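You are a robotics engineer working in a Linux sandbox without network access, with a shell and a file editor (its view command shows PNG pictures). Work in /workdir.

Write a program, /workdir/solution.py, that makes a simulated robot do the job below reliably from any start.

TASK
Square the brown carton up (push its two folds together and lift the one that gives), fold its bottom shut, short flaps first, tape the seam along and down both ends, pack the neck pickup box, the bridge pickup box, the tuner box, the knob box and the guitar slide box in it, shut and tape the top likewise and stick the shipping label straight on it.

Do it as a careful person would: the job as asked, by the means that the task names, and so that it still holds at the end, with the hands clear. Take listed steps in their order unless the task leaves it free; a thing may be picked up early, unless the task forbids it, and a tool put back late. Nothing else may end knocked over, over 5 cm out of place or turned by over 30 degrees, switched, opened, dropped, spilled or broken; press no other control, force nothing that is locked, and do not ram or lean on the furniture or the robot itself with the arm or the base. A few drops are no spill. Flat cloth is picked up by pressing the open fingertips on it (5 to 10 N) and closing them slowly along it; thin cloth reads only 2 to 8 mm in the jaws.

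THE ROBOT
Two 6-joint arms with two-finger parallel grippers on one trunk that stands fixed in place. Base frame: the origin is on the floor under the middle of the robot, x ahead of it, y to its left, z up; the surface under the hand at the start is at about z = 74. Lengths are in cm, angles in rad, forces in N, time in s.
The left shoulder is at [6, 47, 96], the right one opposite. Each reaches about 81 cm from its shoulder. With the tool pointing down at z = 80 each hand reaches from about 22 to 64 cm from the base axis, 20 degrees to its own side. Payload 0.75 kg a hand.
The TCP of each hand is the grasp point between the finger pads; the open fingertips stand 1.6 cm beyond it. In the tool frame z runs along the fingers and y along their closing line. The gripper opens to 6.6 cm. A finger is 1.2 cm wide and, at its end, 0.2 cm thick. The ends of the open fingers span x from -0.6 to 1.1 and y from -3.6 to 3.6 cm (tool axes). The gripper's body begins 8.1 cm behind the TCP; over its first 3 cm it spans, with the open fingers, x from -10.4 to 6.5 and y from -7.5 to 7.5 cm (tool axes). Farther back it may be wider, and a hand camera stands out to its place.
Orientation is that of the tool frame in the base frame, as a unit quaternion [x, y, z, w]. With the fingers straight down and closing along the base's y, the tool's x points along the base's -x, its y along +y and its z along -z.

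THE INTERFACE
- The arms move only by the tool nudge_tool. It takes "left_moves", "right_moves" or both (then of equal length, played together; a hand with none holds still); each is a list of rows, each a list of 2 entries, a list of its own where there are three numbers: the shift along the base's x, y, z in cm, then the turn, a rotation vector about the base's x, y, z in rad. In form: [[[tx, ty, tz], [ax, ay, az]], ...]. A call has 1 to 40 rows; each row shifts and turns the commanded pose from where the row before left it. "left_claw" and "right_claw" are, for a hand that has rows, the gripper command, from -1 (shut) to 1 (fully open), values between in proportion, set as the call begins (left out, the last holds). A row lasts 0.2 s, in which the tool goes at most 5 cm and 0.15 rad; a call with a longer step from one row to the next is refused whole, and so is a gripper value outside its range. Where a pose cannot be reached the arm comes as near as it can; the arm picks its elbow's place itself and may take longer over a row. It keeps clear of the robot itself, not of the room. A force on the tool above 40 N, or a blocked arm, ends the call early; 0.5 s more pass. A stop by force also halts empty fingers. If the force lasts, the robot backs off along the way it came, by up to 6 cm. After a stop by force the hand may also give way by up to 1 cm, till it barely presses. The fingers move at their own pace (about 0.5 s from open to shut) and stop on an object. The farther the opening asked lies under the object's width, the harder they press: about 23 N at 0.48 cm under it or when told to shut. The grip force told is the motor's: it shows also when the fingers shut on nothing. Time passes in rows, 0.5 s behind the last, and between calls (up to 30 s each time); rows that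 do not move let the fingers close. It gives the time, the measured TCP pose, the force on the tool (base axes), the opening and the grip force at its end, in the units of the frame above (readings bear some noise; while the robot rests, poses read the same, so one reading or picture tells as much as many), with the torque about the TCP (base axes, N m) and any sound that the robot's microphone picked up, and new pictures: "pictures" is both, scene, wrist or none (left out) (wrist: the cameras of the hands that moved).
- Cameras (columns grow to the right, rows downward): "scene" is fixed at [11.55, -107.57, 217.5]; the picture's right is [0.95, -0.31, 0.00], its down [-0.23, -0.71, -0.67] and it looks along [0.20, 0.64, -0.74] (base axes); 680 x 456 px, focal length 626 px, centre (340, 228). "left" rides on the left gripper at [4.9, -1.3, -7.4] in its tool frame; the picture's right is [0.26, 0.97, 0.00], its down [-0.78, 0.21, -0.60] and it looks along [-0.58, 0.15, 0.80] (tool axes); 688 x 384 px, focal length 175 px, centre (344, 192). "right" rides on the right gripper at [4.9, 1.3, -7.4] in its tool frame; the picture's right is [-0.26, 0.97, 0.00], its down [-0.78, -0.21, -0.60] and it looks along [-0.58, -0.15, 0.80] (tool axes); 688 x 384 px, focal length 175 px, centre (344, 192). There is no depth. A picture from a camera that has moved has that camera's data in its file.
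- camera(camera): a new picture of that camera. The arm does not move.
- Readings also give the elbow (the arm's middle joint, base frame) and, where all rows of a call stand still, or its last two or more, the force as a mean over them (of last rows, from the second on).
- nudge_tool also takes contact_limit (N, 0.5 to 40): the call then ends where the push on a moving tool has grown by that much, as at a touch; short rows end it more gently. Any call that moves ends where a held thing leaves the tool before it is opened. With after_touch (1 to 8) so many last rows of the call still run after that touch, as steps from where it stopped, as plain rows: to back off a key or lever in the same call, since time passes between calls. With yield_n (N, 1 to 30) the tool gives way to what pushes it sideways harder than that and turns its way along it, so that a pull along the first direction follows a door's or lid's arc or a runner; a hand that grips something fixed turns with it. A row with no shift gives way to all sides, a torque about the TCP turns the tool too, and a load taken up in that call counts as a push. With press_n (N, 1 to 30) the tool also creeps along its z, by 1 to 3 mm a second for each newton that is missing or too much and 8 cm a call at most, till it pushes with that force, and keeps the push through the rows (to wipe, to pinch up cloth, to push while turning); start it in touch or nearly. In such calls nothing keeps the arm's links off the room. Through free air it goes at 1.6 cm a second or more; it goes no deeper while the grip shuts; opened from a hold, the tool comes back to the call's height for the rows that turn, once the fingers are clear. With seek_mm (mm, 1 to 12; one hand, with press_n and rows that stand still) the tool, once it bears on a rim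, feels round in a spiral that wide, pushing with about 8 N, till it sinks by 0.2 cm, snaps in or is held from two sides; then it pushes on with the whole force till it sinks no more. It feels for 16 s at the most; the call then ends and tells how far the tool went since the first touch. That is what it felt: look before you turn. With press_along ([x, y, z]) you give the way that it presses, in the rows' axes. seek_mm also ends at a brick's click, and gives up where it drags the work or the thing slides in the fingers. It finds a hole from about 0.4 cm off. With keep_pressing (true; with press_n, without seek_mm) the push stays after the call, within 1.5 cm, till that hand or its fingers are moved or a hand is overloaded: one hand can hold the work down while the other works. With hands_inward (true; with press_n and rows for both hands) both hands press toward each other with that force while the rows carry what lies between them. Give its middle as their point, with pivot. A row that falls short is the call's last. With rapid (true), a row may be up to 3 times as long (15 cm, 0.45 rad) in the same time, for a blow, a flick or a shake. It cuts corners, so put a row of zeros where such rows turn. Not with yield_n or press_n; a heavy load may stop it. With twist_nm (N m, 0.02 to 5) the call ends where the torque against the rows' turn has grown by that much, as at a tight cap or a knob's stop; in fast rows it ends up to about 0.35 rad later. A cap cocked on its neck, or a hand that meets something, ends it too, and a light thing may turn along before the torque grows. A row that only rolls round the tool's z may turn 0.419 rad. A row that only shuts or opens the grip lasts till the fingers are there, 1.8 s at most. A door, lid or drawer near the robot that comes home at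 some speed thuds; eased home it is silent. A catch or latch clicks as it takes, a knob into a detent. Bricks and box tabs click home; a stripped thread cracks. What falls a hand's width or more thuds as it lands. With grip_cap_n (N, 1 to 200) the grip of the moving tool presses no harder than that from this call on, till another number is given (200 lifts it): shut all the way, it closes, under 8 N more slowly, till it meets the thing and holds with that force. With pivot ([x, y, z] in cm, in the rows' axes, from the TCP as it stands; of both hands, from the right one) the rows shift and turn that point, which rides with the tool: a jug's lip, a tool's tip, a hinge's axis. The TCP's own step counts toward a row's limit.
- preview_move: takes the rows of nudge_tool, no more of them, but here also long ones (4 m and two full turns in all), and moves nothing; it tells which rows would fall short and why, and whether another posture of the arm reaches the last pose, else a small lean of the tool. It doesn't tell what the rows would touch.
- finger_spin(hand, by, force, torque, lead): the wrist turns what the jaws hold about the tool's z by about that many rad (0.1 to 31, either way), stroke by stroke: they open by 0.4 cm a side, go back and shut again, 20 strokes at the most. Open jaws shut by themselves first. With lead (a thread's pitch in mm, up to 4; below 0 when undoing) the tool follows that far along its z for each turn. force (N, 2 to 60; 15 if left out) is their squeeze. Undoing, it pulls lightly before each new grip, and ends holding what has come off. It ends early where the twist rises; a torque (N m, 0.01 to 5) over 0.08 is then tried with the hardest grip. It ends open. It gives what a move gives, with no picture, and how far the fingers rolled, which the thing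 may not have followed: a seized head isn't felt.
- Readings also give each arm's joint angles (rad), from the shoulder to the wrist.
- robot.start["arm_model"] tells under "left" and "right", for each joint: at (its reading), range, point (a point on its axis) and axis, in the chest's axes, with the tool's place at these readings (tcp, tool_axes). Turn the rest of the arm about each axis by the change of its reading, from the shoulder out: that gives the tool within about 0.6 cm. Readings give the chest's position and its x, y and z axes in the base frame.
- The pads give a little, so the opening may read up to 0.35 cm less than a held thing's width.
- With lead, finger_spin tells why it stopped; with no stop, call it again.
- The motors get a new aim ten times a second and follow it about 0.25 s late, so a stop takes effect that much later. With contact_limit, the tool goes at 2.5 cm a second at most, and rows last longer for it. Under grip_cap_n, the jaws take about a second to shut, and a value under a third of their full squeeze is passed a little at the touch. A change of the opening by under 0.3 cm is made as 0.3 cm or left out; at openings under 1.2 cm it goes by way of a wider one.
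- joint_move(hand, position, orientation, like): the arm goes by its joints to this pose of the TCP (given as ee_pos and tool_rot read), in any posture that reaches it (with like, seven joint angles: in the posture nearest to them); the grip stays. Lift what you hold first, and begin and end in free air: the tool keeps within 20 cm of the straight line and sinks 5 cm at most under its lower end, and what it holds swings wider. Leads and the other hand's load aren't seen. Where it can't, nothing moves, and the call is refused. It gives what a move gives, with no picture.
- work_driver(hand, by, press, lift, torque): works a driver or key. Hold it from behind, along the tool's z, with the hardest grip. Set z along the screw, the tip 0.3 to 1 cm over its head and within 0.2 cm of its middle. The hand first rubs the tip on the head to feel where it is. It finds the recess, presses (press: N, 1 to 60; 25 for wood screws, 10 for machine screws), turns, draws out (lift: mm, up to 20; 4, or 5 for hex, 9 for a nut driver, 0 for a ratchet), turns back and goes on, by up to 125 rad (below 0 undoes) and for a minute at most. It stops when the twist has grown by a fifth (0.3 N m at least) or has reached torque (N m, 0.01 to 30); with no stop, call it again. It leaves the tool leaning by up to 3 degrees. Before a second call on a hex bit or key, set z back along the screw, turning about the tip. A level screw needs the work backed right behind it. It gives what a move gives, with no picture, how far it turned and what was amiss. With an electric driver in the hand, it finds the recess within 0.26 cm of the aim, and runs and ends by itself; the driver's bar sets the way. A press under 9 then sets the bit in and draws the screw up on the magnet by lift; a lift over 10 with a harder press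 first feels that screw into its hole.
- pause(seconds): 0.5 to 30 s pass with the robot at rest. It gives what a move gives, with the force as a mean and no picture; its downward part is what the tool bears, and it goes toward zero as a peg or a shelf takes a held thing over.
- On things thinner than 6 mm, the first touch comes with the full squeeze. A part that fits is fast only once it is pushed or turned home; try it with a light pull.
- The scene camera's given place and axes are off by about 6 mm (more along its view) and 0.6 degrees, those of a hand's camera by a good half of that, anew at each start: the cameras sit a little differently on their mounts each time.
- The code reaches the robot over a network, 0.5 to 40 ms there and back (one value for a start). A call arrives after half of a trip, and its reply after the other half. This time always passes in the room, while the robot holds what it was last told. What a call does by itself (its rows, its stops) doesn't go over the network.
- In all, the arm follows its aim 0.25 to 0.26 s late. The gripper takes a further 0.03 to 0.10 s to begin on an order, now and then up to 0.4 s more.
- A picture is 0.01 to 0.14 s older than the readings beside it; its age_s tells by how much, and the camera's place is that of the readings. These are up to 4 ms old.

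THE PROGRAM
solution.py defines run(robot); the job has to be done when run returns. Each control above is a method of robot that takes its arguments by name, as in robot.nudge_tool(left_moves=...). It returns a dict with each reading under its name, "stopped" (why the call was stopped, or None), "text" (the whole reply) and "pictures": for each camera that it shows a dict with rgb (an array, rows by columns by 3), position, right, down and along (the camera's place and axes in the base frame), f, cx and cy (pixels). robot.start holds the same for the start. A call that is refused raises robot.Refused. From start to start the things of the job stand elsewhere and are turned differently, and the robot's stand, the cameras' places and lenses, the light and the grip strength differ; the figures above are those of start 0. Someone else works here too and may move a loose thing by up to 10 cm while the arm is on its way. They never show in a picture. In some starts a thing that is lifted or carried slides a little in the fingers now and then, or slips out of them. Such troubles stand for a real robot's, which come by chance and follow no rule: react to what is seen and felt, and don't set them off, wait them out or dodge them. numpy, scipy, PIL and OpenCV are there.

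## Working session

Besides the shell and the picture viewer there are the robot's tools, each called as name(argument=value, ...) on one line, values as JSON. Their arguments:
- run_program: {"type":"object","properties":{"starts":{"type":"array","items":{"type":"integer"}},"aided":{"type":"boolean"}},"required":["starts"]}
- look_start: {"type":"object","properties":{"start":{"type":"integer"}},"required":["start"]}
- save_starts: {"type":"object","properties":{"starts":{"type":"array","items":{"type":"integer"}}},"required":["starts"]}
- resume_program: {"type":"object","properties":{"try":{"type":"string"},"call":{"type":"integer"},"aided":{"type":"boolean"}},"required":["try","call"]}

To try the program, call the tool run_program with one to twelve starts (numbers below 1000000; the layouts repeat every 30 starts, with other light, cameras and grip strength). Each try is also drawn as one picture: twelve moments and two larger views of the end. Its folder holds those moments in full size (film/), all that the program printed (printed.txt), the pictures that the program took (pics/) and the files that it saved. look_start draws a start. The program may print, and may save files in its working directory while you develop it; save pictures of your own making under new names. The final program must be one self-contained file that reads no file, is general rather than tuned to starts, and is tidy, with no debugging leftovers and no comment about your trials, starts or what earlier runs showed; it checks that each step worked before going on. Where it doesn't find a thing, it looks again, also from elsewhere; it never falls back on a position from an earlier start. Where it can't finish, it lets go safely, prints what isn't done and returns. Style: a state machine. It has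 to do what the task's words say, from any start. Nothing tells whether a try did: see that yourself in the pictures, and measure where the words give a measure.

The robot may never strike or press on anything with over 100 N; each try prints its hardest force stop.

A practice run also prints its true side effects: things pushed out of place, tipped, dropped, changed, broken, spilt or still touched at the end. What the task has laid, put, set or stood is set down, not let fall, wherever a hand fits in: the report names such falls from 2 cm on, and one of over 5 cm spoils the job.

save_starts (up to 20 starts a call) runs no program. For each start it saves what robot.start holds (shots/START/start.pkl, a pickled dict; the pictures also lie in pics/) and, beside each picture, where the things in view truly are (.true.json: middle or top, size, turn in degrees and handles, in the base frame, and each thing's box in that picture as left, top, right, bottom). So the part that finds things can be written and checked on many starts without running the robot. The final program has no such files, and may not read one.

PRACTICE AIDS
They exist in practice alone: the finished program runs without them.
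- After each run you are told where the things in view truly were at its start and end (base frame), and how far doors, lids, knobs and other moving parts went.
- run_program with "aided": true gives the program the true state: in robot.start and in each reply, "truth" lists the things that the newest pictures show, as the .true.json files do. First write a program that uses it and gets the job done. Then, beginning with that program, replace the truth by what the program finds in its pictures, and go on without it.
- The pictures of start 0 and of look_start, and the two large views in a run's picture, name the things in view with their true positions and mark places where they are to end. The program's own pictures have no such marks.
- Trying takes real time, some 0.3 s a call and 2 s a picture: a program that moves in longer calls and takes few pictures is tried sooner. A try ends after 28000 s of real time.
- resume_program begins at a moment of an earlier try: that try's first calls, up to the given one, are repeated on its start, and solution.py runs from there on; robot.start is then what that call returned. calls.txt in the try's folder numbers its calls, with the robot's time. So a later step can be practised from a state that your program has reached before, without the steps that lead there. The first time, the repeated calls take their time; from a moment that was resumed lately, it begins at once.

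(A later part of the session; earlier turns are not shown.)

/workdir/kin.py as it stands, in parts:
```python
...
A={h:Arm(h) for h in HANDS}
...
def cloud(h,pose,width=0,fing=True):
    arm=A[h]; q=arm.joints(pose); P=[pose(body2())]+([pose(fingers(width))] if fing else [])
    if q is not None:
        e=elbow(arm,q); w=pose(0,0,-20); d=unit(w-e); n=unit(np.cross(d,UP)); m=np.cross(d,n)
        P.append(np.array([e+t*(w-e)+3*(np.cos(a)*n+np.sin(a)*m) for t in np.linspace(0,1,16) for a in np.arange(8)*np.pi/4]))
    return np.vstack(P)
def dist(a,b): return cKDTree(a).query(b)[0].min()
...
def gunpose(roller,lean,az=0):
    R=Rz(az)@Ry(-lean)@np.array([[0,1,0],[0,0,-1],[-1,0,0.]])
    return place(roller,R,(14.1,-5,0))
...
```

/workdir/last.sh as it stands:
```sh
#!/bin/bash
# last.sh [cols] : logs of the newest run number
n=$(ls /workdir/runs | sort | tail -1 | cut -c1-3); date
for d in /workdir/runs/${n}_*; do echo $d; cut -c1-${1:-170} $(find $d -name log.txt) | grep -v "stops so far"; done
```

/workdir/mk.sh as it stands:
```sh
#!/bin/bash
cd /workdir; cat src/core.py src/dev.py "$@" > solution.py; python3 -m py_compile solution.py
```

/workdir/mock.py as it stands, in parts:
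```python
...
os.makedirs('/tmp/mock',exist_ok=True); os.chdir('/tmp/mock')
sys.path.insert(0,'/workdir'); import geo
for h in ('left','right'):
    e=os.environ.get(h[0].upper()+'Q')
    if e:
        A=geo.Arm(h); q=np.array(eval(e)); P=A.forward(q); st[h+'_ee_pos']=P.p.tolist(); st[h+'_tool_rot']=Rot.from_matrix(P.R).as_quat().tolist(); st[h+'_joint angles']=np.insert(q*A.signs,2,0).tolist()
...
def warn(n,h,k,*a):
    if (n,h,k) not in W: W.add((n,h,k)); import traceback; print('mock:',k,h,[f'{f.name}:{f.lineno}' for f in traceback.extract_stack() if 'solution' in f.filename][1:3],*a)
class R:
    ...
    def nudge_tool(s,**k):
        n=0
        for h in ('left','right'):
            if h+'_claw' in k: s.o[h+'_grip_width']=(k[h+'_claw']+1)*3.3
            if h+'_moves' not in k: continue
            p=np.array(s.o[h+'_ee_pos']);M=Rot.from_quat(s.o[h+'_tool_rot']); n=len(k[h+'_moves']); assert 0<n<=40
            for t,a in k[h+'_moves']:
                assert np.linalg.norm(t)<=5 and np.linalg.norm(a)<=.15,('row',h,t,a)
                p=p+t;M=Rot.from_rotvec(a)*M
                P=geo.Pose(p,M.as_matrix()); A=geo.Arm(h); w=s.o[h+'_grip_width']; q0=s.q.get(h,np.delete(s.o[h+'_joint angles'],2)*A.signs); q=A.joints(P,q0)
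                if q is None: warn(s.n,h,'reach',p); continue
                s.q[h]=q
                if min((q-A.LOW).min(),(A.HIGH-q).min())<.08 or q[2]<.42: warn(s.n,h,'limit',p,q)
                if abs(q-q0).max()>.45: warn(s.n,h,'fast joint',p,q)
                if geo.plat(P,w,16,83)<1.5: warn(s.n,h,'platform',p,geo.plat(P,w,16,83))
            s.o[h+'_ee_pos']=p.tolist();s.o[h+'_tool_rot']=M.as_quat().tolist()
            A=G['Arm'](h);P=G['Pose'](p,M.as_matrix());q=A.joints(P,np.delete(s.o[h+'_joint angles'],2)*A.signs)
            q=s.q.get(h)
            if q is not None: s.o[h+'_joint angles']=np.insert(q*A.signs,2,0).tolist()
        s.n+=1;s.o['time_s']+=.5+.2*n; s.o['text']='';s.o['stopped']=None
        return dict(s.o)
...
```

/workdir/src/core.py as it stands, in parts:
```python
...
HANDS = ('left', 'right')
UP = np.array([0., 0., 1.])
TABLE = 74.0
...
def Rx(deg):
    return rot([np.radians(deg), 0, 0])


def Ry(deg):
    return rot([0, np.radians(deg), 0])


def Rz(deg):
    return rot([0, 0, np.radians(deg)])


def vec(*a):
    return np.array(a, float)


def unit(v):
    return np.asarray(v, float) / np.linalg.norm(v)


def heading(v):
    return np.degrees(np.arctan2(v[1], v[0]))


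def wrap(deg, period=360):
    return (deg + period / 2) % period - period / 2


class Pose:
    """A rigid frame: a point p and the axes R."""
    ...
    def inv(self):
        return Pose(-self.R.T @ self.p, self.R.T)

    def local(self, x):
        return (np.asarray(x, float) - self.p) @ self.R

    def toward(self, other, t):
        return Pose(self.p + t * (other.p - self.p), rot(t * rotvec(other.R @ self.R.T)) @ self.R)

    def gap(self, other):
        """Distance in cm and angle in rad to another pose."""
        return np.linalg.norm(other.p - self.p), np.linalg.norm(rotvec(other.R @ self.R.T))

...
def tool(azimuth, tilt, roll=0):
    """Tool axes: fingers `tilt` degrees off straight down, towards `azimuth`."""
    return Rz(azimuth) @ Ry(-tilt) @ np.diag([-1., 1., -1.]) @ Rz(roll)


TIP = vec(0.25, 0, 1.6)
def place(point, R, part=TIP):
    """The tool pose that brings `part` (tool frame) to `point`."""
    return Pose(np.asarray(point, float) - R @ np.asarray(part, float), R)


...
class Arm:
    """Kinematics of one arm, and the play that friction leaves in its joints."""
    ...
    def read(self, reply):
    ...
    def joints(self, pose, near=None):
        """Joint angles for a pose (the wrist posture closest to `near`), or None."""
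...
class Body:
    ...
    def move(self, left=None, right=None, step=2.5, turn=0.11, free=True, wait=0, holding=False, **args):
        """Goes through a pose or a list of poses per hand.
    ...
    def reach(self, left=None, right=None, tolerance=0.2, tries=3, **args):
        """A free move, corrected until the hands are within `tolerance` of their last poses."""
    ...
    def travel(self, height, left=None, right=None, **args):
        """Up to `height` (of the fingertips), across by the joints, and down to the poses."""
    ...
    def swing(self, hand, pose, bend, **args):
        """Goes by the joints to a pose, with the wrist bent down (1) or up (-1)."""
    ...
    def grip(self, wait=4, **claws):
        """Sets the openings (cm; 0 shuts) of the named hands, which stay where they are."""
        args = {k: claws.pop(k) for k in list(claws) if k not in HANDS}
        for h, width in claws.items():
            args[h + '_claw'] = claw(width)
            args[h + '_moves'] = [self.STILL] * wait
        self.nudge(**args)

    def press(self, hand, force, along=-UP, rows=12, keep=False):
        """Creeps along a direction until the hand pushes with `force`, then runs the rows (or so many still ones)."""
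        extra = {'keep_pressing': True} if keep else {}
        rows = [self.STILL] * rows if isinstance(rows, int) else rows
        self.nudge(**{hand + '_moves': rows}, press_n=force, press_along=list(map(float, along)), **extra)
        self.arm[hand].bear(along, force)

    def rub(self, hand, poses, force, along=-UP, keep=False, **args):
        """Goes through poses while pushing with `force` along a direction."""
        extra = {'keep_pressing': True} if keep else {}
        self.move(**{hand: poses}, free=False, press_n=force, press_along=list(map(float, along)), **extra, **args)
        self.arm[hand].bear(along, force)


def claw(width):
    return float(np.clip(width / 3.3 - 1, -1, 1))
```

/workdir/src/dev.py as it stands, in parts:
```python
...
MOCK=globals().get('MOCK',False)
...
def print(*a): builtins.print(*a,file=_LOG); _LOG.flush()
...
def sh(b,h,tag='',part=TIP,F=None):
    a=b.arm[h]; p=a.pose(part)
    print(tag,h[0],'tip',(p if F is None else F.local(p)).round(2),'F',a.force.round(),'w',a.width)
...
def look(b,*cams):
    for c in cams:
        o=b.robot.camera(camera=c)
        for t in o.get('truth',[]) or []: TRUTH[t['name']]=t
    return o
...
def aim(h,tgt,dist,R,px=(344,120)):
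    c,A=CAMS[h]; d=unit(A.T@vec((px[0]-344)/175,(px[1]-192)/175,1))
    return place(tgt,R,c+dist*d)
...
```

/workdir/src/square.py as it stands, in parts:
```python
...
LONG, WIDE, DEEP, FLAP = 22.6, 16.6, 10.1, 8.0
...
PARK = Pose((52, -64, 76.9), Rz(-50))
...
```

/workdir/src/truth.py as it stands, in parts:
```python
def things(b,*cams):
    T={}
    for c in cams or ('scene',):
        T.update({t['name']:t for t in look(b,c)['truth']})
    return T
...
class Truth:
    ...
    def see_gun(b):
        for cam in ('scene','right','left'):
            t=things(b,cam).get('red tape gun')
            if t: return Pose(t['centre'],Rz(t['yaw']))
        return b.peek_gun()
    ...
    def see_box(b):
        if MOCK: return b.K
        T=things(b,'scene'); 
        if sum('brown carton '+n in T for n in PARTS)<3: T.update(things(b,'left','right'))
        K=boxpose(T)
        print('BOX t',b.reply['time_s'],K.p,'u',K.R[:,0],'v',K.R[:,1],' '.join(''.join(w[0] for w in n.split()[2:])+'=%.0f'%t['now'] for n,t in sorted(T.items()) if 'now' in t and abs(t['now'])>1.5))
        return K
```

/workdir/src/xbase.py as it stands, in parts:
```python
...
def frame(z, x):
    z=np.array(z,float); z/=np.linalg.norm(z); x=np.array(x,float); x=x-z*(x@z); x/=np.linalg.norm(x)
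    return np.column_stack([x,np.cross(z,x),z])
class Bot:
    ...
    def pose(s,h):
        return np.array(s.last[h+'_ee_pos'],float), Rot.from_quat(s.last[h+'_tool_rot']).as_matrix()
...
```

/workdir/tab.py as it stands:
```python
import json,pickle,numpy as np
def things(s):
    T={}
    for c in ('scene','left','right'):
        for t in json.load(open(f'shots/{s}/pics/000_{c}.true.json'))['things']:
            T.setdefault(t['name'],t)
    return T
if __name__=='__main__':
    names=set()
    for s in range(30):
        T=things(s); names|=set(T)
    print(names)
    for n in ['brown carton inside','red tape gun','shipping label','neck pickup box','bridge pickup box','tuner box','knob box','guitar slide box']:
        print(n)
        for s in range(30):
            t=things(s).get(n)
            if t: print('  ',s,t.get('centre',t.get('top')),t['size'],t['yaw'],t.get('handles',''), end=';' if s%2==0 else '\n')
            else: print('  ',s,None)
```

```bash
cd /workdir && cp src/roll.py src/roll_old.py && cp src/shut.py src/shut_old.py && cat > src/roll.py <<'EOF'


SIDE = {'left': 1, 'right': -1}
STATION = Pose((45, -13, TABLE), Rz(40))
ON_SKIRT, ON_BOTTOM = DEEP / 2 + FLAP + .05, DEEP / 2 + .2


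def level(K):
    """The level frame at the carton's middle whose y runs along its length, to the left."""
    u = K.R[:, 0]
    return Pose(K.p, Rz(wrap(heading(u) + 90, 180)))


def clasp(hand, out=0., lean=22, around=4):
    """The pose of a hand whose fingertips bear on an end wall, in the level frame."""
    s = SIDE[hand]
    z = -Ry(around) @ vec(-np.sin(np.radians(lean)), s * np.cos(np.radians(lean)), 0)
    x = unit(z * z[1] * s - vec(0, s, 0))
    return place((0, s * (LONG / 2 + out), 0), np.column_stack([x, np.cross(z, x), z]), (.85, 0, 1.6))


def pinch(hand, bend=0., back=0., tilt=-14, x=2.5):
    """The pose of a hand on a short flap of the upright carton, bent inward by `bend` degrees."""
    s = SIDE[hand]
    return Pose((x, s * 11.15, 4.7), Rx(s * bend)) @ Pose((0, 0, 5.6 + back), tool(0, tilt))


class Turning:
    def stand_up(self, end, bend):
        F = level(self.see_box()) @ Pose(R=Ry(-90))
        both = lambda *frames, **how: {h: [f @ pinch(h, **how) for f in frames] for h in HANDS}
        self.travel(92, **{h: p[0] for h, p in both(F, back=6.5).items()}, left_claw=claw(5), right_claw=claw(5))
        self.reach(**both(F), step=1.2)
        self.grip(left=0, right=0, wait=6); sh(self,'left',F=F); sh(self,'right',F=F); self.see_box()
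        high = TABLE + 17
        a, b = F + UP * (high - F.p[2]), end + UP * (high - end.p[2])
        self.move(**both(a), step=1.2); self.K = a @ Pose(R=Rz(-90)); assert self.see_box().p[2] > high - 3
        self.move(**{h: [(a.toward(b, t) - UP * 2 * t ** 3) @ pinch(h, -25 * t ** 3) for t in np.linspace(0, 1, 10)[1:]] for h in HANDS}, step=1.5, turn=.08); self.see_box()
        self.move(**both(end, bend=-25), step=.6, free=False); self.K = end @ Pose(R=Rz(-90)); self.see_box()

    def to_station(self, F):
        grips = {'left': dict(), 'right': dict(tilt=20, x=0)}
        self.grip(right=1.5)
        self.move(right=F @ pinch('right', -25, **grips['right']), turn=.08); self.see_box()
        self.grip(right=0, wait=5)
        end = STATION + UP * (F.p[2] - TABLE)
        path = [F.toward(end, t) + UP * 1.2 for t in np.linspace(0, 1, 6)] + [end]
        self.move(**{h: [f @ pinch(h, -25, **grips[h]) for f in path] for h in HANDS}, step=.8, turn=.05, free=False)
        self.K = end @ Pose(R=Rz(-90)); self.see_box()
        loose = {h: end @ Pose(pinch(h, -3, **grips[h]).p, pinch(h, -25, **grips[h]).R) for h in HANDS}
        self.move(**loose, step=.8, left_claw=1, right_claw=1); self.see_box()
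        self.move(**{h: p + UP * 5.5 + end.R @ vec(0, SIDE[h] * 1.5, 0) for h, p in loose.items()}, step=1.2); self.see_box()
EOF
cat > src/shut.py <<'EOF'


def fork(y, z, lean=0., gap=3., x=6.3):
    """The left hand astride the far long flap, its inner fingertip at (x, y, z) over a short flap."""
    return place((x, y, z), Ry(-lean) @ tool(-90, 48), (.25, -gap / 2, 1.6))


def prod(y, z):
    """The right hand with its shut fingertips over the other short flap."""
    return place((0, -y, z), tool(np.interp(y, (7, 14), (82, 55)), 45))


def on_long(side, angle, y, r=6., off=.5):
    """A point just outside the near (-1) or far (1) long flap when it is folded by `angle`."""
    return vec(side * 8.15, y, 5.05) + Ry(-side * angle) @ vec(side * off, 0, r)


class Shutting:
    def st(b, tag, F):
        print(tag, *['%s %s %s %.0f' % (h[0], F.local(b.arm[h].pose(TIP)), b.arm[h].force.round(), np.degrees(b.arm[h].pose.gap(b.arm[h].goal)[1])) for h in HANDS]); b.see_box()

    def tuck(self):
        F = level(self.see_box())
        forks = lambda *steps: [F0 @ fork(*a) for a in steps]
        both = lambda *steps: dict(left=forks(*steps), right=[F @ prod(*a) for a in steps])
        F0 = F
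        self.move(**both((16, 14.5), (14, 10)), left_claw=claw(3), right_claw=-1)
        self.reach(**both((13.3, 10)))
        self.move(**both((6.3, 9.3), (6.5, 7), (7, 3.8)), step=.7, free=False); self.st('down', F)
        self.move(left=forks((7, 3.6, 15), (7, 3.6, 28)), turn=.06, free=False); self.st(30, F)
        self.move(left=forks((7, 3.8, 38, 1.5), (7, 4.2, 47, 1.5)), turn=.05, free=False, left_claw=claw(1.5)); self.st(47, F)
        self.press('left', 8, keep=True, rows=5); self.st('anchor', F)
        self.move(right=[F @ prod(7.5, 7), F @ prod(15, 9)], step=1); self.st('out', F)
        F = level(self.see_box())
        near = lambda a, off=.5, r=6.3: F @ place(on_long(-1, a, -5, r, off), tool(10, np.interp(a, (0, 90), (48, 30))))
        self.move(right=[near(0, 3.5) + F.R @ vec(0, -11, 1), near(0, 3.5)]); self.st('near', F)
        self.move(right=[near(a) for a in (0, 15, 30)], step=.6, free=False); self.st(30, F)
        self.move(right=[near(a, r=6) for a in (45, 60)], step=.6, free=False); self.st(60, F)
        self.move(right=[near(a, r=5.5) for a in (75, 88)], step=.6, free=False); self.st(88, F)
        self.press('right', 12, keep=True, rows=6); self.st('pressed', F)
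        self.move(left=forks((7, 6, 30, 4, 5.6), (7, 6.2, 20, 4, 5.2), (14, 8, 20, 4, 5.2)), step=.7, left_claw=claw(4)); self.st('left out', F)
        far = lambda a, off=.5: F @ place(on_long(1, a, 5, 4.9, off), tool(-90, 35), (.25, 3.3, 1.6))
        self.move(left=[far(10, 2) + F.R @ vec(0, 10, 0), far(10, 2)], left_claw=1); self.st('far', F)
        self.move(left=[far(a) for a in (15, 30, 45)], step=.6, free=False); self.st(45, F)
        self.move(left=[far(a) for a in (60, 75, 88)], step=.6, free=False); self.st(88, F)
        self.press('left', 14, keep=True, rows=6); self.st('held', F)
        self.move(right=[self.right.goal + UP * 4, self.right.goal + F.R @ vec(-6, -12, 6)]); self.st('free', F)
EOF
cat > src/tape.py <<'EOF'


ROLLER = vec(14.1, -5, 0)
WIELD = place((-4.6, -1.76, -.9), tool(0, 38, 180), (0, 0, 0))


def gun_at(roller, lean):
    """The upright gun with its roller at a point, its handle leaning `lean` degrees towards +y."""
    return place(roller, Rx(-lean) @ np.array([[0, 0, -1], [0, -1, 0], [-1, 0, 0.]]), ROLLER)


class Taping:
    def heard(b): return ' '.join(l for l in b.reply['text'].split('\n') if l.startswith('heard'))

    def roller_off(b, tag, F, *cams):
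        G = b.right.pose @ WIELD.inv(); x = F.R.T @ G.R[:, 0]; read = F.local(G(ROLLER))
        g = things(b, *(cams or ('scene',))).get('red tape gun'); s = ''; true = None
        if g and not MOCK:
            c, h = F.local(g['centre']), F.local(g['handles'][0]); d = h - c; L = np.degrees(np.arctan2(d[1], d[2])) - 10.6; a = np.radians(L)
            true = c + vec(-d[0] * 1.5, 5 * np.cos(a) - 14.1 * np.sin(a), -14.1 * np.cos(a) - 5 * np.sin(a)); s = 'true %s L=%.0f' % (true, L)
        print(tag, 't', b.reply['time_s'], 'roller', read, 'L=%.0f' % np.degrees(np.arctan2(-x[1], -x[2])), 'F', b.right.force.round(), 'w', b.right.width, s)
        if true is not None: b.off = true - read - (.2, 0, 0)

    def wield(self):
        hold = self.see_gun() @ WIELD
        self.travel(92, right=hold + UP * 5, right_claw=claw(5.4))
        self.reach(right=hold, step=1)
        self.grip(right=0, wait=6); sh(self,'right','gun')
        self.move(right=hold + UP * 22)

    def tape(self):
        F = level(self.see_box()); self.off = vec(0, 0, 0); Y = F.R[:, 1]
        at = lambda y, z, lean: F @ gun_at(vec(0, y, z) - self.off, lean) @ WIELD
        cal = lambda tag, *c: (self.roller_off(tag, F, *c), self.see_box())
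        self.swing('right', at(-19, 10, -45), 1); cal('up')
        self.reach(right=at(-15.5, .3, -52)); cal('before', 'left', 'scene')
        self.reach(right=at(-13.6, .3, -52)); cal('close')
        self.press('right', 6, Y); cal('wall', 'scene')
        self.rub('right', at(-12.6, 4, -52), 5, Y, step=.3); cal('up the wall')
        self.move(right=[at(-13, 6.8, -48), at(-11.8, 7.6, -35), at(-9.5, 7.4, -15)], step=.5, turn=.05); cal('over', 'left', 'scene')
        self.move(right=at(-9.3, 7, -15), step=.5)
        self.press('right', 5, rows=8); cal('top')
        self.rub('right', at(-2.5, 6.4, -15), 5, step=.3); cal('along', 'left', 'scene')
        L = self.left.goal
        hold = F @ place((6.3, 6, 5.3), tool(-140, 60, -45))
        self.move(left=[L + UP * 2, L + F.R @ vec(5, 4, 4), hold + F.R @ vec(2, 2, 3), hold + UP * 1.5], left_claw=-1); self.see_box()
        self.press('left', 16, keep=True); self.see_box(); sh(self,'left',F=F)
        self.rub('right', at(3, 6.4, -12), 5, step=.3); cal('along')
        self.rub('right', at(8, 6.4, -5), 5, step=.3); cal('along', 'left', 'scene')
        self.move(right=[at(9.5, 7.3, 10), at(12, 7.8, 35)], step=.5, turn=.05); cal('edge')
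        self.move(right=[at(14.4, 6.5, 56), at(14.2, 3.5, 56)], step=.5, turn=.05); cal('round', 'left', 'scene')
        self.move(right=at(13.4, 3.5, 56), step=.4)
        self.press('right', 5, -Y); cal('wall')
        self.rub('right', at(12.6, -1.5, 56), 5, -Y, step=.3); cal('down', 'left', 'scene')
        for lean in (50, 44, 38, 32, 26):
            self.move(right=at(13.2 + (56 - lean) * .04, -1.7, lean), step=.4, turn=.04); h = self.heard(); cal('tip %d' % lean)
            if 'snap' in h: break
        self.move(right=[at(17, -1, 40), at(17, 10, 35), at(5, 11, 0), at(-19, 10, -45)]); cal('away', 'left', 'scene')
EOF
cat > src/r3.py <<'EOF'
class Job(Truth,Squaring,Turning,Shutting,Taping,Body): pass
def run(robot):
    b=Job(robot); b.K=Pose((53,3,82.3),Rz(-90)); b.see_gun=lambda:PARK
    try:
        mid=Pose((43,-4,TABLE+ON_SKIRT),Rz(15))
        b.stand_up(mid,-25); b.to_station(mid); b.tuck(); b.wield(); b.tape()
        b.move(left=[b.left.goal+UP*4,b.left.goal+vec(-4,14,6)]); F=level(b.see_box())
        b.move(left=F@aim('left',vec(0,11.3,3),17,tool(-100,25,0),px=(344,100))); look(b,'left','scene')
    except (Failed,AssertionError) as e: print('FAILED',repr(e)); b.see_box()
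EOF
./mk.sh src/square.py src/truth.py src/roll.py src/shut.py src/tape.py src/r3.py; python3 mock.py 7 r | tail; grep -v "^BOX" /tmp/mock/log.txt | tail -3; python3 - <<'EOF'
exec(open('/workdir/kin.py').read())
exec(open('/workdir/src/tape.py').read())
print(gun_at((0,0,0),20).R, gunpose((0,0,0),20,-90).R)
EOF
```

```text
mock: fast joint right ['stand_up:519', 'travel:281'] [ 35.22 -14.76  94.62] [ 0.84  0.3   1.55 -0.01  1.28  0.83]
mock ok 75 calls 181 s
tip 32 t 167.70000000000005 roller [-0.02 14.14 -1.79] L=32 F [-0.  1.  0.] w 0.0 
tip 26 t 169.20000000000005 roller [-0.01 14.38 -1.79] L=26 F [-0.  1.  0.] w 0.0 
away t 176.30000000000004 roller [ -0.09 -19.2    9.19] L=-44 F [-0.  1.  0.] w 0.0 
[[ 0.    0.   -1.  ]
 [-0.34 -0.94  0.  ]
 [-0.94  0.34  0.  ]] [[ 0.    0.   -1.  ]
 [-0.34 -0.94 -0.  ]
 [-0.94  0.34  0.  ]]
```

```bash
cd /workdir && python3 - <<'EOF'
s=open('mock.py').read()
s=s.replace("import geo\n","import geo,kin\n")
s=s.replace("        n=0\n        for h in ('left','right'):\n","        n=0; seq={h:[geo.Pose(s.o[h+'_ee_pos'],Rot.from_quat(s.o[h+'_tool_rot']).as_matrix())] for h in ('left','right')}\n        for h in ('left','right'):\n")
s=s.replace("                P=geo.Pose(p,M.as_matrix()); A=geo.Arm(h); w=","                P=geo.Pose(p,M.as_matrix()); seq[h].append(P); A=geo.Arm(h); w=")
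s=s.replace("        s.n+=1;s.o['time_s']+=.5","""        d=min(kin.dist(*[kin.cloud(h,seq[h][min(i,len(seq[h])-1)],s.o[h+'_grip_width']) for h in seq]) for i in range(0,n+1,2))
        if d<3: warn(s.n,'both','arms',round(d,1))
        s.n+=1;s.o['time_s']+=.5""")
open('mock.py','w').write(s)
EOF
python3 mock.py 7 r | tail
```

```text
mock: fast joint right ['stand_up:519', 'travel:281'] [ 35.22 -14.76  94.62] [ 0.84  0.3   1.55 -0.01  1.28  0.83]
mock ok 75 calls 181 s
```

resume_program(try="040_start7", call=53, aided=true)

```text
start 7: the program ran to its end; ended at 183 s after 69 calls; force stops 0; side effects: ship gun is still touched; picture: runs/073_start7/film.png
truly, at the start (base frame, cm): neck pickup box middle [34.3, 33.8, 75.8], turned -113.0 degrees; brown carton inside top [44.3, 14.0, 82.3], turned -90.0 degrees; bridge pickup box middle [49.5, 39.4, 75.8], turned 130.0 degrees; tuner box middle [37.9, 51.3, 75.7], turned 65.0 degrees; knob box middle [52.6, 52.6, 75.3], turned -135.0 degrees; guitar slide box middle [56.0, -43.1, 75.5], turned 74.0 degrees; shipping label middle [59.3, 38.0, 81.5], turned -90.0 degrees; brown carton back bottom flap middle [39.7, -2.0, 75.1], turned to 0.0 degrees (shut 90.0, open 0.0); brown carton right bottom flap middle [40.1, -5.0, 74.5], turned to -0.0 degrees (shut 90.0, open 0.0); brown carton front bottom flap middle [39.7, 14.0, 74.2], turned to 0.0 degrees (shut 90.0, open 0.0); brown carton left bottom flap middle [40.1, 17.0, 74.8], turned to 0.0 degrees (shut 90.0, open 0.0); brown carton back wall middle [48.8, -2.0, 75.1], turned to 178.0 degrees (shut 90.0, open 0.0); brown carton right wall middle [48.8, -5.0, 74.5], turned to 2.0 degrees (shut 90.0, open 0.0); brown carton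 left wall middle [48.8, 17.0, 74.8], turned to 2.0 degrees (shut 90.0, open 0.0); brown carton back top flap middle [57.9, -2.0, 75.1], turned to 0.0 degrees (shut 90.0, open 0.0); brown carton right top flap middle [57.5, -5.0, 74.5], turned to -0.0 degrees (shut 90.0, open 0.0)
truly, at the end (base frame, cm): brown carton middle [45.8, -25.1, 87.1], turned 11.0 degrees; neck pickup box middle [34.3, 33.8, 75.8], turned -113.0 degrees; bridge pickup box middle [49.5, 39.4, 75.8], turned 130.0 degrees; tuner box middle [37.9, 51.3, 75.7], turned 65.0 degrees; knob box middle [52.6, 52.6, 75.3], turned -135.0 degrees; shipping label middle [59.3, 38.0, 81.5], turned -90.0 degrees; red tape gun middle [51.5, -63.2, 96.6], turned -48.0 degrees; brown carton back wall middle [53.8, -11.0, 87.1], turned to 131.4 degrees (shut 90.0, open 0.0); brown carton left wall middle [38.9, -20.0, 87.1], turned to 48.6 degrees (shut 90.0, open 0.0); brown carton left bottom flap middle [38.4, -19.8, 95.9], turned to -6.7 degrees (shut 90.0, open 0.0); brown carton back bottom flap middle [53.8, -11.0, 96.3], turned to 0.0 degrees (shut 90.0, open 0.0); brown carton back top flap middle [53.8, -11.0, 78.0], turned to -0.1 degrees (shut 90.0, open 0.0); brown carton front bottom flap middle [45.8, -25.1, 96.3], turned to 1.3 degrees (shut 90.0, open 0.0); brown carton right wall middle [60.8, -16.1, 87.1], turned to 48.6 degrees (shut 90.0, open 0.0); brown carton front top flap middle [45.8, -25.1, 78.0], turned to 0.2 degrees (shut 90.0, open 0.0); brown carton right bottom flap middle [61.2, -16.4, 95.9], turned to -6.8 degrees (shut 90.0, open 0.0)
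truly, parts that move: brown carton back bottom flap turns from 90 (shut) to 0 (open) degrees: 0 at the start, 0 to 0 on the way, 0 at the end; brown carton right bottom flap turns from 90 (shut) to 0 (open) degrees: -0 at the start, -24.8 to -0 on the way, -6.8 at the end; brown carton front bottom flap turns from 90 (shut) to 0 (open) degrees: 0 at the start, -0.1 to 2.4 on the way, 1.3 at the end; brown carton left bottom flap turns from 90 (shut) to 0 (open) degrees: 0 at the start, -24.3 to 0.4 on the way, -6.7 at the end; brown carton back wall turns from 90 (shut) to 0 (open) degrees: 178 at the start, 45 to 178 on the way, 131.4 at the end; brown carton right wall turns from 90 (shut) to 0 (open) degrees: 2 at the start, 2 to 135 on the way, 48.6 at the end; brown carton left wall turns from 90 (shut) to 0 (open) degrees: 2 at the start, 2 to 135 on the way, 48.6 at the end; brown carton back top flap turns from 90 (shut) to 0 (open) degrees: 0 at the start, -0.9 to 0 on the way, -0.1 at the end
```

```bash
cd /workdir && ./last.sh 190
```

```text
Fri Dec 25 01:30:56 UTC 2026
/workdir/runs/073_start7
BOX t 90.7 [53.19  3.19 82.37] u [-0.03 -1.    0.  ] v [ 1.   -0.03 -0.  ] bw=89 lw=91 rw=91
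 l tip [ 1.83 11.01  8.96] F [ 1. -2.  3.] w 0.24
 r tip [  1.96 -10.96   8.8 ] F [-2. -5.  2.] w 0.24
BOX t 102.3 [53.03  3.12 82.36] u [-0.02 -1.    0.01] v [ 1.   -0.02 -0.  ] bw=88 lw=92 rw=92
BOX t 104.6 [52.91  3.01 90.62] u [-0.03 -1.    0.01] v [ 1.   -0.03 -0.01] bw=88 lw=92 rw=92
BOX t 110.5 [42.24 -4.2  89.54] u [ 0.26 -0.97  0.03] v [-0.03 -0.04 -1.  ] bw=87 lbf=-20 lw=93 rbf=-25 rw=93
BOX t 111.8 [41.87 -4.21 87.66] u [ 0.26 -0.97  0.01] v [-0.05 -0.02 -1.  ] bw=88 lbf=-23 lw=92 rbf=-25 rw=92
BOX t 115.5 [41.33 -4.08 87.29] u [ 0.19 -0.98 -0.  ] v [-0.02 -0.   -1.  ] bw=87 lbf=-24 lw=93 rbf=-22 rw=93
BOX t 121.8 [ 43.78 -13.14  87.31] u [ 0.59 -0.81 -0.02] v [-0.01  0.02 -1.  ] bw=80 lbf=-24 lw=100 rbf=-24 rw=100
BOX t 122.9 [ 43.97 -13.74  87.13] u [ 0.56 -0.83  0.  ] v [-0. -0. -1.] bw=87 lbf=-11 lw=93 rbf=-10 rw=93
BOX t 124.4 [ 44.02 -13.7   87.12] u [ 0.56 -0.83 -0.  ] v [ 0.  0. -1.] bw=87 lbf=-11 lw=93 rbf=-10 rw=93
BOX t 124.4 [ 44.02 -13.7   87.12] u [ 0.56 -0.83 -0.  ] v [ 0.  0. -1.] bw=87 lbf=-11 lw=93 rbf=-10 rw=93
down l [7.96 7.1  4.28] [ 2. -0.  5.] 1 r [-0.24 -7.06  4.07] [ 1. -0.  3.] 1
BOX t 136.2 [ 46.54 -11.92  87.1 ] u [ 0.56 -0.83  0.  ] v [ 0.02  0.02 -1.  ] bw=140 lbf=-8 lw=40 rbf=-6 rw=40
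30 l [7.78 7.21 4.51] [-1.  2.  3.] 0 r [-0.26 -7.18  4.01] [ 0. -0.  3.] 1
BOX t 138.5 [ 45.97 -12.23  87.12] u [ 0.64 -0.77  0.  ] v [ 0.02  0.02 -1.  ] bw=138 lbf=-8 lw=42 rbf=-6 rw=42
47 l [6.91 7.13 4.92] [-3. 11.  1.] 1 r [-0.26 -7.37  3.97] [-0. -1.  3.] 1
BOX t 140.7 [ 46.4  -12.3   87.17] u [ 0.71 -0.7  -0.  ] v [ 0.02  0.03 -1.  ] bw=137 lbf=-8 lw=43 rbf=-7 rw=43
anchor l [6.85 6.78 4.72] [-3.  7.  8.] 0 r [-0.27 -7.31  3.94] [-0. -0.  2.] 1
BOX t 142.2 [ 46.46 -12.46  87.1 ] u [ 0.7  -0.72  0.  ] v [ 0.02  0.02 -1.  ] bw=138 lbf=-8 lw=42 rbf=-7 rw=42
out l [6.79 6.7  4.7 ] [-4.  4. 10.] 1 r [ -0.26 -15.05   9.08] [12.  0. -1.] 0
BOX t 145.1 [ 45.96 -13.21  87.2 ] u [ 0.7  -0.72  0.02] v [-0.02 -0.04 -1.  ] bw=139 lbf=-8 lw=41 rbf=-6 rw=41
BOX t 145.1 [ 45.96 -13.21  87.2 ] u [ 0.7  -0.72  0.02] v [-0.02 -0.04 -1.  ] bw=139 lbf=-8 lw=41 rbf=-6 rw=41
near l [6.08 6.41 4.6 ] [-3.  5.  9.] 1 r [-11.62  -4.83  11.13] [ 8.  2. -2.] 0
BOX t 147.9 [ 45.82 -14.08  87.45] u [ 0.66 -0.75  0.06] v [-0.02 -0.09 -1.  ] bw=139 lbf=-8 lw=41 rbf=-6
30 l [6.08 6.4  4.6 ] [-3.  4. 11.] 1 r [-5.47 -5.07 10.93] [-7. -3. -2.] 1
BOX t 150.6 [ 45.94 -13.28  87.2 ] u [ 0.7  -0.72  0.02] v [-0.02 -0.04 -1.  ] bw=139 lbf=-8 lw=41 rbf=-6 rw=41
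60 l [6.09 6.39 4.6 ] [-2.  4. 10.] 1 r [-3.39 -5.28  8.56] [-8. -5. -2.] 1
BOX t 152.5 [ 46.05 -13.15  87.2 ] u [ 0.7  -0.71  0.02] v [-0.02 -0.05 -1.  ] bw=140 fbf=2 lbf=-8 lw=40 rbf=-6 rw=40
88 l [6.09 6.39 4.59] [-2.  3. 10.] 1 r [-2.81 -5.12  5.87] [-8. -5. -2.] 1
BOX t 154.2 [ 46.21 -12.88  87.21] u [ 0.72 -0.69  0.02] v [-0.02 -0.05 -1.  ] bw=142 fbf=2 lbf=-8 lw=38 rbf=-6 rw=38
pressed l [6.38 6.38 4.57] [-1.  4. 10.] 1 r [-2.09 -5.08  4.99] [-3. -4. 14.] 0
BOX t 155.9 [ 46.47 -12.5   87.21] u [ 0.72 -0.69  0.02] v [-0.02 -0.05 -1.  ] bw=143 lbf=-7 lw=37 rbf=-6 rw=37
left out l [ 7.5  13.56  7.41] [ 5. -8. -3.] 0 r [-1.9  -5.01  4.98] [-0. -1. 14.] 1
BOX t 160.1 [ 47.16 -11.75  87.09] u [ 0.72 -0.7  -0.  ] v [ 0.02  0.03 -1.  ] bw=145 lbf=-8 lw=35 rbf=-7 rw=35
far l [ 5.48  5.26 10.36] [-11.  15.  -3.] 0 r [-1.97 -5.46  4.95] [ 2. -1. 12.] 1
BOX t 162.4 [ 47.36 -13.17  87.31] u [ 0.72 -0.7  -0.04] v [ 0.02  0.08 -1.  ] bw=153 lw=27 rbf=-7 rw=27
45 l [2.36 4.64 8.91] [-8. 15. -2.] 1 r [-2.46 -5.03  2.74] [ 1. -0.  4.] 1
BOX t 165.1 [ 46.82 -15.52  87.13] u [ 0.85 -0.52  0.04] v [ 0.03 -0.03 -1.  ] bw=160 fbf=2 lbf=-3 lw=20 rbf=-7 rw=20
88 l [0.61 4.74 5.88] [ 1. -1.  4.] 1 r [-2.48 -5.03  2.41] [-0. -1.  4.] 1
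BOX t 167.3 [ 46.91 -16.16  87.13] u [ 0.84 -0.54  0.04] v [ 0.03 -0.03 -1.  ] bw=164 fbf=2 lbf=-3 lw=16 rbf=-7 rw=16
held l [0.46 4.74 2.95] [ 2. -1.  5.] 0 r [-2.51 -5.1   2.33] [ 1. -1.  4.] 1
BOX t 169.0 [ 47.04 -16.05  87.13] u [ 0.86 -0.51  0.04] v [ 0.03 -0.03 -1.  ] bw=163 fbf=2 lbf=-6 lw=17 rbf=-7 rw=17
free l [0.09 4.85 1.38] [ 1. -0.  4.] 0 r [ -8.18 -17.06   8.34] [-8. -1. -1.] 0
BOX t 171.1 [ 50.19 -18.9   87.19] u [ 0.99 -0.12  0.01] v [ 0.01 -0.03 -1.  ] bw=131 lbf=-7 lw=49 rbf=-7
gun r tip [ 48.57 -62.53  74.91] F [-5.  1.  5.] w 2.21
BOX t 183.4 [ 50.22 -18.83  87.13] u [ 1.   -0.09 -0.  ] v [-0. -0. -1.] bw=131 lbf=-7 lw=49 rw=49
FAILED Failed('the right hand cannot reach [ 85. -21. 108.]')
BOX t 183.4 [ 50.22 -18.83  87.13] u [ 1.   -0.09 -0.  ] v [-0. -0. -1.] bw=131 lbf=-7 lw=49 rw=49
```

```bash
cd /workdir && python3 - <<'EOF'
s=open('src/roll.py').read()
i=s.index("    def to_station")
s=s[:i]+'''    def to_station(self, F):
        self.grip(right=4.5)
        self.move(right=F @ pinch('right', -25, tilt=20), turn=.08); self.see_box()
        self.grip(right=0, wait=5)
        F = level(self.see_box())
        grips = {h: F.inv() @ self.arm[h].pose for h in HANDS}
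        end = STATION + UP * (F.p[2] - TABLE)
        path = [F.toward(end, t) + UP * 1.2 for t in np.linspace(0, 1, 6)] + [end]
        self.move(**{h: [f @ grips[h] for f in path] for h in HANDS}, step=.8, turn=.05, free=False)
        self.K = end @ Pose(R=Rz(-90)); F = level(self.see_box())
        outer = lambda h, a: F @ place(pinch(h, a, -1, x=2.5).p + vec(0, SIDE[h] * .2, 0), grips[h].R, (.25, SIDE[h] * 3.3, 1.6))
        self.move(**{h: end @ Pose(pinch(h, -12).p, grips[h].R) for h in HANDS}, step=.4, left_claw=1, right_claw=1, wait=2); self.see_box()
        self.move(**{h: [outer(h, a) for a in (-10, 10, 30, 45)] for h in HANDS}, step=.6, free=False); self.see_box()
        self.move(**{h: [outer(h, 0), outer(h, 0) + UP * 6] for h in HANDS}, step=1.2); self.see_box()
'''
open('src/roll.py','w').write(s)
s=open('src/shut.py').read()
s=s.replace('''def prod(y, z):
    """The right hand with its shut fingertips over the other short flap."""
    return place((0, -y, z), tool(np.interp(y, (7, 14), (82, 55)), 45))''','''def prod(y, z, x=6.3):
    """The right hand with its shut fingertips over the other short flap."""
    return place((x, -y, z), tool(np.interp(x, (0, 6.3), (82, 48)), 45))''')
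s=s.replace('''        self.move(left=forks((7, 3.6, 15)''','''        self.move(right=[F @ prod(7.5, 8.5, 5.5), F @ prod(7.5, 8.5, 0), F @ prod(7, 3.8, 0)], step=.8, free=False); self.st('hop', F)
        self.move(left=forks((7, 3.6, 15)''')
s=s.replace("[F @ prod(7.5, 7), F @ prod(15, 9)]","[F @ prod(7.5, 7, 0), F @ prod(14, 8, -3)]")
s=s.replace("both((16, 14.5), (14, 10))","both((15, 14.5), (14, 10))")
open('src/shut.py','w').write(s)
EOF
./mk.sh src/square.py src/truth.py src/roll.py src/shut.py src/tape.py src/r3.py; python3 mock.py 7 r | tail; grep -v "^BOX" /tmp/mock/log.txt | tail -1; sed -n 54,70p runs/073_start7/calls.txt
```

```text
mock: fast joint right ['stand_up:519', 'travel:281'] [ 35.22 -14.76  94.62] [ 0.84  0.3   1.55 -0.01  1.28  0.83]
mock: limit left ['to_station:540', 'move:244'] [43.69 -6.48 97.93] [-0.88  0.95  0.39 -0.25  1.38 -1.54]
mock ok 77 calls 190 s
away t 186.10000000000008 roller [ -0.09 -19.2    9.19] L=-44 F [-0.  1.  0.] w 0.0 
54 90.7 s camera
55 96.7 s nudge_tool
56 98.4 s nudge_tool
57 99.1 s nudge_tool
58 99.8 s nudge_tool
59 102.3 s nudge_tool
60 102.3 s camera
61 104.6 s nudge_tool
62 104.6 s camera
63 110.5 s nudge_tool
64 110.5 s camera
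65 111.8 s nudge_tool
66 111.8 s camera
67 113.4 s nudge_tool
68 115.5 s nudge_tool
69 115.5 s camera
70 117.2 s nudge_tool
```

```bash
cd /workdir && python3 - <<'EOF'
s=open('src/roll.py').read()
s=s.replace("grips[h].R, (.25, SIDE[h] * 3.3, 1.6))","pinch(h, -40, tilt=tilts[h]).R, (.25, SIDE[h] * 3.3, 1.6))")
s=s.replace("        self.grip(right=4.5)\n","        tilts = {'left': -5, 'right': 25}\n        self.grip(right=4.5)\n")
open('src/roll.py','w').write(s)
s=open('src/r3.py').read()
s=s.replace("b.stand_up(mid,-25); ","b.K=mid@Pose(R=Rz(-90)); ")
open('src/r3.py','w').write(s)
EOF
./mk.sh src/square.py src/truth.py src/roll.py src/shut.py src/tape.py src/r3.py; python3 - <<'EOF'
exec(open('/workdir/kin.py').read()); TABLE=74; DEEP=10.1; FLAP=8
exec(open('/workdir/src/roll.py').read())
mid=Pose((43,-4,87.1),Rz(15))
print(' '.join('%sQ="%s"'%(h[0].upper(),A[h].joints(mid@pinch(h,-25)).round(3).tolist()) for h in HANDS),file=open('/tmp/q','w'))
EOF
eval "$(cat /tmp/q) python3 mock.py 7"
```

```text
mock ok 68 calls 170 s
```

resume_program(try="073_start7", call=66, aided=true)

```text
start 7: the program ran to its end; ended at 194 s after 60 calls; force stops 0; side effects: ship carton back is still touched; ship carton left bottom is still touched; ship gun is still touched; ship carton back bottom is still touched; picture: runs/074_start7/film.png
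truly, at the start (base frame, cm): neck pickup box middle [34.3, 33.8, 75.8], turned -113.0 degrees; brown carton inside top [44.3, 14.0, 82.3], turned -90.0 degrees; bridge pickup box middle [49.5, 39.4, 75.8], turned 130.0 degrees; tuner box middle [37.9, 51.3, 75.7], turned 65.0 degrees; knob box middle [52.6, 52.6, 75.3], turned -135.0 degrees; guitar slide box middle [56.0, -43.1, 75.5], turned 74.0 degrees; shipping label middle [59.3, 38.0, 81.5], turned -90.0 degrees; brown carton back bottom flap middle [39.7, -2.0, 75.1], turned to 0.0 degrees (shut 90.0, open 0.0); brown carton right bottom flap middle [40.1, -5.0, 74.5], turned to -0.0 degrees (shut 90.0, open 0.0); brown carton front bottom flap middle [39.7, 14.0, 74.2], turned to 0.0 degrees (shut 90.0, open 0.0); brown carton left bottom flap middle [40.1, 17.0, 74.8], turned to 0.0 degrees (shut 90.0, open 0.0); brown carton back wall middle [48.8, -2.0, 75.1], turned to 178.0 degrees (shut 90.0, open 0.0); brown carton right wall middle [48.8, -5.0, 74.5], turned to 2.0 degrees (shut 90.0, open 0.0); brown carton left wall middle [48.8, 17.0, 74.8], turned to 2.0 degrees (shut 90.0, open 0.0); brown carton back top flap middle [57.9, -2.0, 75.1], turned to 0.0 degrees (shut 90.0, open 0.0); brown carton right top flap middle [57.5, -5.0, 74.5], turned to -0.0 degrees (shut 90.0, open 0.0)
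truly, at the end (base frame, cm): brown carton middle [46.4, -24.7, 87.2], turned -20.0 degrees; neck pickup box middle [34.3, 33.8, 75.8], turned -113.0 degrees; tuner box middle [37.9, 51.3, 75.7], turned 65.0 degrees; knob box middle [52.6, 52.6, 75.3], turned -135.0 degrees; shipping label middle [59.3, 38.0, 81.5], turned -90.0 degrees; brown carton left bottom flap middle [42.1, -14.3, 91.0], turned to 102.3 degrees (shut 90.0, open 0.0); red tape gun middle [51.3, -63.3, 96.6], turned -49.0 degrees; brown carton back bottom flap middle [51.0, -9.9, 96.3], turned to 12.5 degrees (shut 90.0, open 0.0); brown carton left wall middle [38.4, -13.1, 87.1], turned to 92.0 degrees (shut 90.0, open 0.0); brown carton back wall middle [51.4, -9.1, 87.2], turned to 88.0 degrees (shut 90.0, open 0.0); brown carton right bottom flap middle [55.7, -19.5, 93.4], turned to 69.2 degrees (shut 90.0, open 0.0); brown carton left top flap middle [38.4, -13.1, 78.4], turned to 0.0 degrees (shut 90.0, open 0.0); brown carton front bottom flap middle [46.3, -24.6, 96.3], turned to 1.2 degrees (shut 90.0, open 0.0); brown carton back top flap middle [51.5, -8.9, 78.1], turned to -2.8 degrees (shut 90.0, open 0.0); brown carton right wall middle [59.4, -20.7, 87.3], turned to 92.0 degrees (shut 90.0, open 0.0); brown carton front top flap middle [46.5, -24.4, 78.1], turned to 4.6 degrees (shut 90.0, open 0.0)
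truly, parts that move: brown carton back bottom flap turns from 90 (shut) to 0 (open) degrees: 0 at the start, -1.4 to 29.5 on the way, 12.5 at the end; brown carton right bottom flap turns from 90 (shut) to 0 (open) degrees: -0 at the start, -25.8 to 105 on the way, 69.2 at the end; brown carton front bottom flap turns from 90 (shut) to 0 (open) degrees: 0 at the start, -1.5 to 6 on the way, 1.2 at the end; brown carton left bottom flap turns from 90 (shut) to 0 (open) degrees: 0 at the start, -24 to 109 on the way, 102.3 at the end; brown carton back wall turns from 90 (shut) to 0 (open) degrees: 178 at the start, 83.7 to 178 on the way, 88 at the end; brown carton right wall turns from 90 (shut) to 0 (open) degrees: 2 at the start, 2 to 96.3 on the way, 92 at the end; brown carton left wall turns from 90 (shut) to 0 (open) degrees: 2 at the start, 2 to 96.3 on the way, 92 at the end; brown carton back top flap turns from 90 (shut) to 0 (open) degrees: 0 at the start, -3.5 to 4.9 on the way, -2.8 at the end
```

```bash
cd /workdir && ./last.sh 170
```

```text
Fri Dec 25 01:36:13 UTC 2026
/workdir/runs/074_start7
BOX t 115.5 [42.06 -3.85 87.49] u [ 0.24 -0.97  0.01] v [-0.03 -0.02 -1.  ] btf=2 bw=90 lbf=-23 lw=90 rbf=-19 rw=90
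BOX t 117.4 [42.   -3.98 87.38] u [ 0.24 -0.97  0.  ] v [-0.03 -0.01 -1.  ] bw=90 lbf=-24 lw=90 rbf=-26 rw=90
BOX t 122.0 [ 45.65 -12.54  87.31] u [ 0.62 -0.78  0.01] v [-0.   -0.01 -1.  ] bw=84 lbf=-24 lw=96 rbf=-25 rw=96
BOX t 124.3 [ 45.45 -12.52  87.12] u [ 0.61 -0.79 -0.  ] v [ 0.  0. -1.] bw=86 lbf=-10 lw=94 rbf=-11 rw=94
BOX t 127.9 [ 45.72 -13.04  87.13] u [ 0.6 -0.8  0. ] v [-0. -0. -1.] bw=91 lbf=35 lw=89 rbf=18 rw=89
BOX t 130.0 [ 45.75 -12.99  87.12] u [ 0.6 -0.8 -0. ] v [-0.  0. -1.] bw=92 lbf=14 lw=88 rbf=2 rw=88
BOX t 130.0 [ 45.75 -12.99  87.12] u [ 0.6 -0.8 -0. ] v [-0.  0. -1.] bw=92 lbf=14 lw=88 rbf=2 rw=88
down l [7.73 6.74 4.83] [ 2. -3.  8.] 1 r [ 6.49 -6.76  4.46] [ 2. -0.  7.] 0
BOX t 140.4 [ 46.6  -12.9   87.12] u [ 0.6 -0.8  0. ] v [ 0. -0. -1.] bw=92 lbf=102 lw=88 rbf=102 rw=88
hop l [7.7  6.8  4.66] [ 2. -1.  7.] 1 r [ 0.17 -6.65  4.28] [1. 0. 6.] 1
BOX t 144.8 [ 46.49 -13.    87.12] u [ 0.6 -0.8  0. ] v [ 0. -0. -1.] bw=92 lbf=106 lw=88 rbf=103 rw=88
30 l [7.9  6.93 5.08] [-0.  3.  8.] 3 r [ 0.16 -6.63  4.2 ] [ 1. -0.  7.] 1
BOX t 147.1 [ 46.46 -13.04  87.12] u [ 0.6 -0.8  0. ] v [ 0. -0. -1.] bbf=10 bw=92 lbf=109 lw=88 rbf=104 rw=88
STOP stopped in row 8 (left hand): the held thing left the tool; the commanded pose is now the 
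47 l [7.42 6.95 5.55] [-3.  4.  2.] 0 r [ 0.14 -6.58  4.12] [3. 1. 1.] 1
BOX t 149.4 [ 46.   -13.46  87.12] u [ 0.61 -0.79  0.  ] v [ 0. -0. -1.] bbf=29 bw=92 lbf=104 lw=88 rbf=105 rw=88
anchor l [7.64 6.73 5.61] [-2.  4.  8.] 0 r [ 0.14 -6.52  4.15] [3. 1. 0.] 1
BOX t 150.9 [ 46.22 -13.41  87.12] u [ 0.61 -0.8   0.  ] v [ 0. -0. -1.] bbf=29 bw=92 lbf=104 lw=88 rbf=104 rw=88
out l [7.64 6.7  5.62] [-2.  2. 10.] 0 r [ -2.74 -13.87   9.1 ] [-14.  -2.  -3.] 0
BOX t 154.2 [ 46.18 -13.43  87.13] u [ 0.61 -0.8  -0.  ] v [-0. -0. -1.] bbf=29 bw=92 lbf=101 lw=88 rbf=101 rw=88
BOX t 154.2 [ 46.18 -13.43  87.13] u [ 0.61 -0.8  -0.  ] v [-0. -0. -1.] bbf=29 bw=92 lbf=101 lw=88 rbf=101 rw=88
near l [7.59 7.29 5.62] [-2.  4. 11.] 0 r [-11.72  -4.71  10.86] [ 8.  3. -0.] 0
BOX t 158.1 [ 46.19 -13.45  87.14] u [ 0.6 -0.8  0. ] v [-0. -0. -1.] bbf=30 bw=92 lbf=97 lw=88 rbf=97
30 l [8.31 7.3  5.65] [1. 2. 9.] 1 r [-5.4  -5.3  10.77] [-8. -5. -1.] 0
BOX t 161.1 [ 48.45 -12.93  87.23] u [ 0.72 -0.69  0.01] v [ 0.   -0.01 -1.  ] bbf=27 bw=92 fbf=6 lbf=92 lw=88 rbf=88 rw=88
60 l [8.72 7.3  5.64] [ 1.  5. 10.] 1 r [-3.4  -5.56  8.4 ] [-9. -8. -1.] 1
BOX t 162.8 [ 50.59 -12.36  87.22] u [ 0.83 -0.56  0.01] v [ 0.01 -0.01 -1.  ] bbf=24 btf=2 bw=92 fbf=5 lw=88 rbf=88 rw=88
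88 l [8.96 7.28 5.67] [ 1.  5. 10.] 1 r [-2.86 -5.71  5.6 ] [-9. -6. -0.] 1
BOX t 164.8 [ 51.35 -12.02  87.2 ] u [ 0.86 -0.51  0.  ] v [ 0. -0. -1.] bbf=22 btf=3 bw=92 fbf=2 lw=88 rbf=88 rw=88
pressed l [9.38 7.33 5.64] [-0.  6. 10.] 2 r [-2.16 -5.69  5.08] [-4. -5. 15.] 0
BOX t 166.5 [ 51.85 -11.65  87.13] u [ 0.87 -0.49 -0.  ] v [-0. -0. -1.] bbf=22 bw=92 ftf=-2 lw=88 rbf=88 rw=88
left out l [ 6.83 14.6   7.38] [  7. -10.  -2.] 0 r [-1.93 -5.58  5.07] [-2. -2. 14.] 1
BOX t 170.2 [ 51.95 -11.45  87.12] u [ 0.87 -0.49 -0.  ] v [-0. -0. -1.] bbf=14 bw=92 ftf=-4 lw=88 rbf=88 rw=88
far l [ 6.4   5.15 10.45] [-12.  16.  -3.] 0 r [-1.93 -5.6   5.06] [-1. -2. 13.] 1
BOX t 172.6 [ 52.02 -11.42  87.12] u [ 0.87 -0.49 -0.  ] v [-0.  0. -1.] bbf=18 bw=92 ftf=-4 lw=88 rbf=88 rw=88
45 l [6.62 4.58 9.61] [12. -3. 12.] 4 r [-1.98 -5.63  5.07] [-4. -4. 15.] 1
BOX t 175.1 [ 51.97 -11.48  87.13] u [ 0.87 -0.49 -0.  ] v [-0. -0. -1.] bbf=18 bw=92 ftf=-4 lw=88 rbf=88 rw=88
88 l [6.94 4.26 8.26] [11.  3. 17.] 6 r [-2.12 -5.7   5.06] [-5. -7. 15.] 0
BOX t 177.2 [ 51.92 -11.65  87.14] u [ 0.87 -0.49 -0.  ] v [-0. -0. -1.] bbf=19 btf=4 bw=92 ftf=-2 lw=88 rbf=88 rw=88
held l [6.88 4.25 8.21] [10.  4. 18.] 0 r [-2.14 -5.72  5.07] [-5. -7. 15.] 0
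BOX t 179.0 [ 51.9  -11.66  87.14] u [ 0.87 -0.49 -0.  ] v [-0. -0. -1.] bbf=19 btf=4 bw=92 ftf=-2 lw=88 rbf=88 rw=88
free l [0.66 4.58 5.32] [ 4. -2.  9.] 5 r [ -8.16 -17.1    9.88] [-0.  1. -6.] 0
BOX t 181.3 [ 48.99 -16.77  87.17] u [ 0.95 -0.31  0.  ] v [ 0.  0. -1.] bbf=12 btf=-4 bw=89 ftf=5 lw=91 rbf=75 rw=91
gun r tip [ 48.4  -62.61  74.84] F [ 1. -0.  3.] w 2.21
BOX t 193.6 [ 48.83 -16.86  87.22] u [ 0.94 -0.33  0.01] v [ 0.01  0.   -1.  ] bbf=12 btf=-3 bw=88 lbf=102 lw=92 rbf=69 rw=92
FAILED Failed('the right hand cannot reach [ 82. -27. 108.]')
BOX t 193.6 [ 48.83 -16.86  87.22] u [ 0.94 -0.33  0.01] v [ 0.01  0.   -1.  ] bbf=12 btf=-3 bw=88 lbf=102 lw=92 rbf=69 rw=92
```

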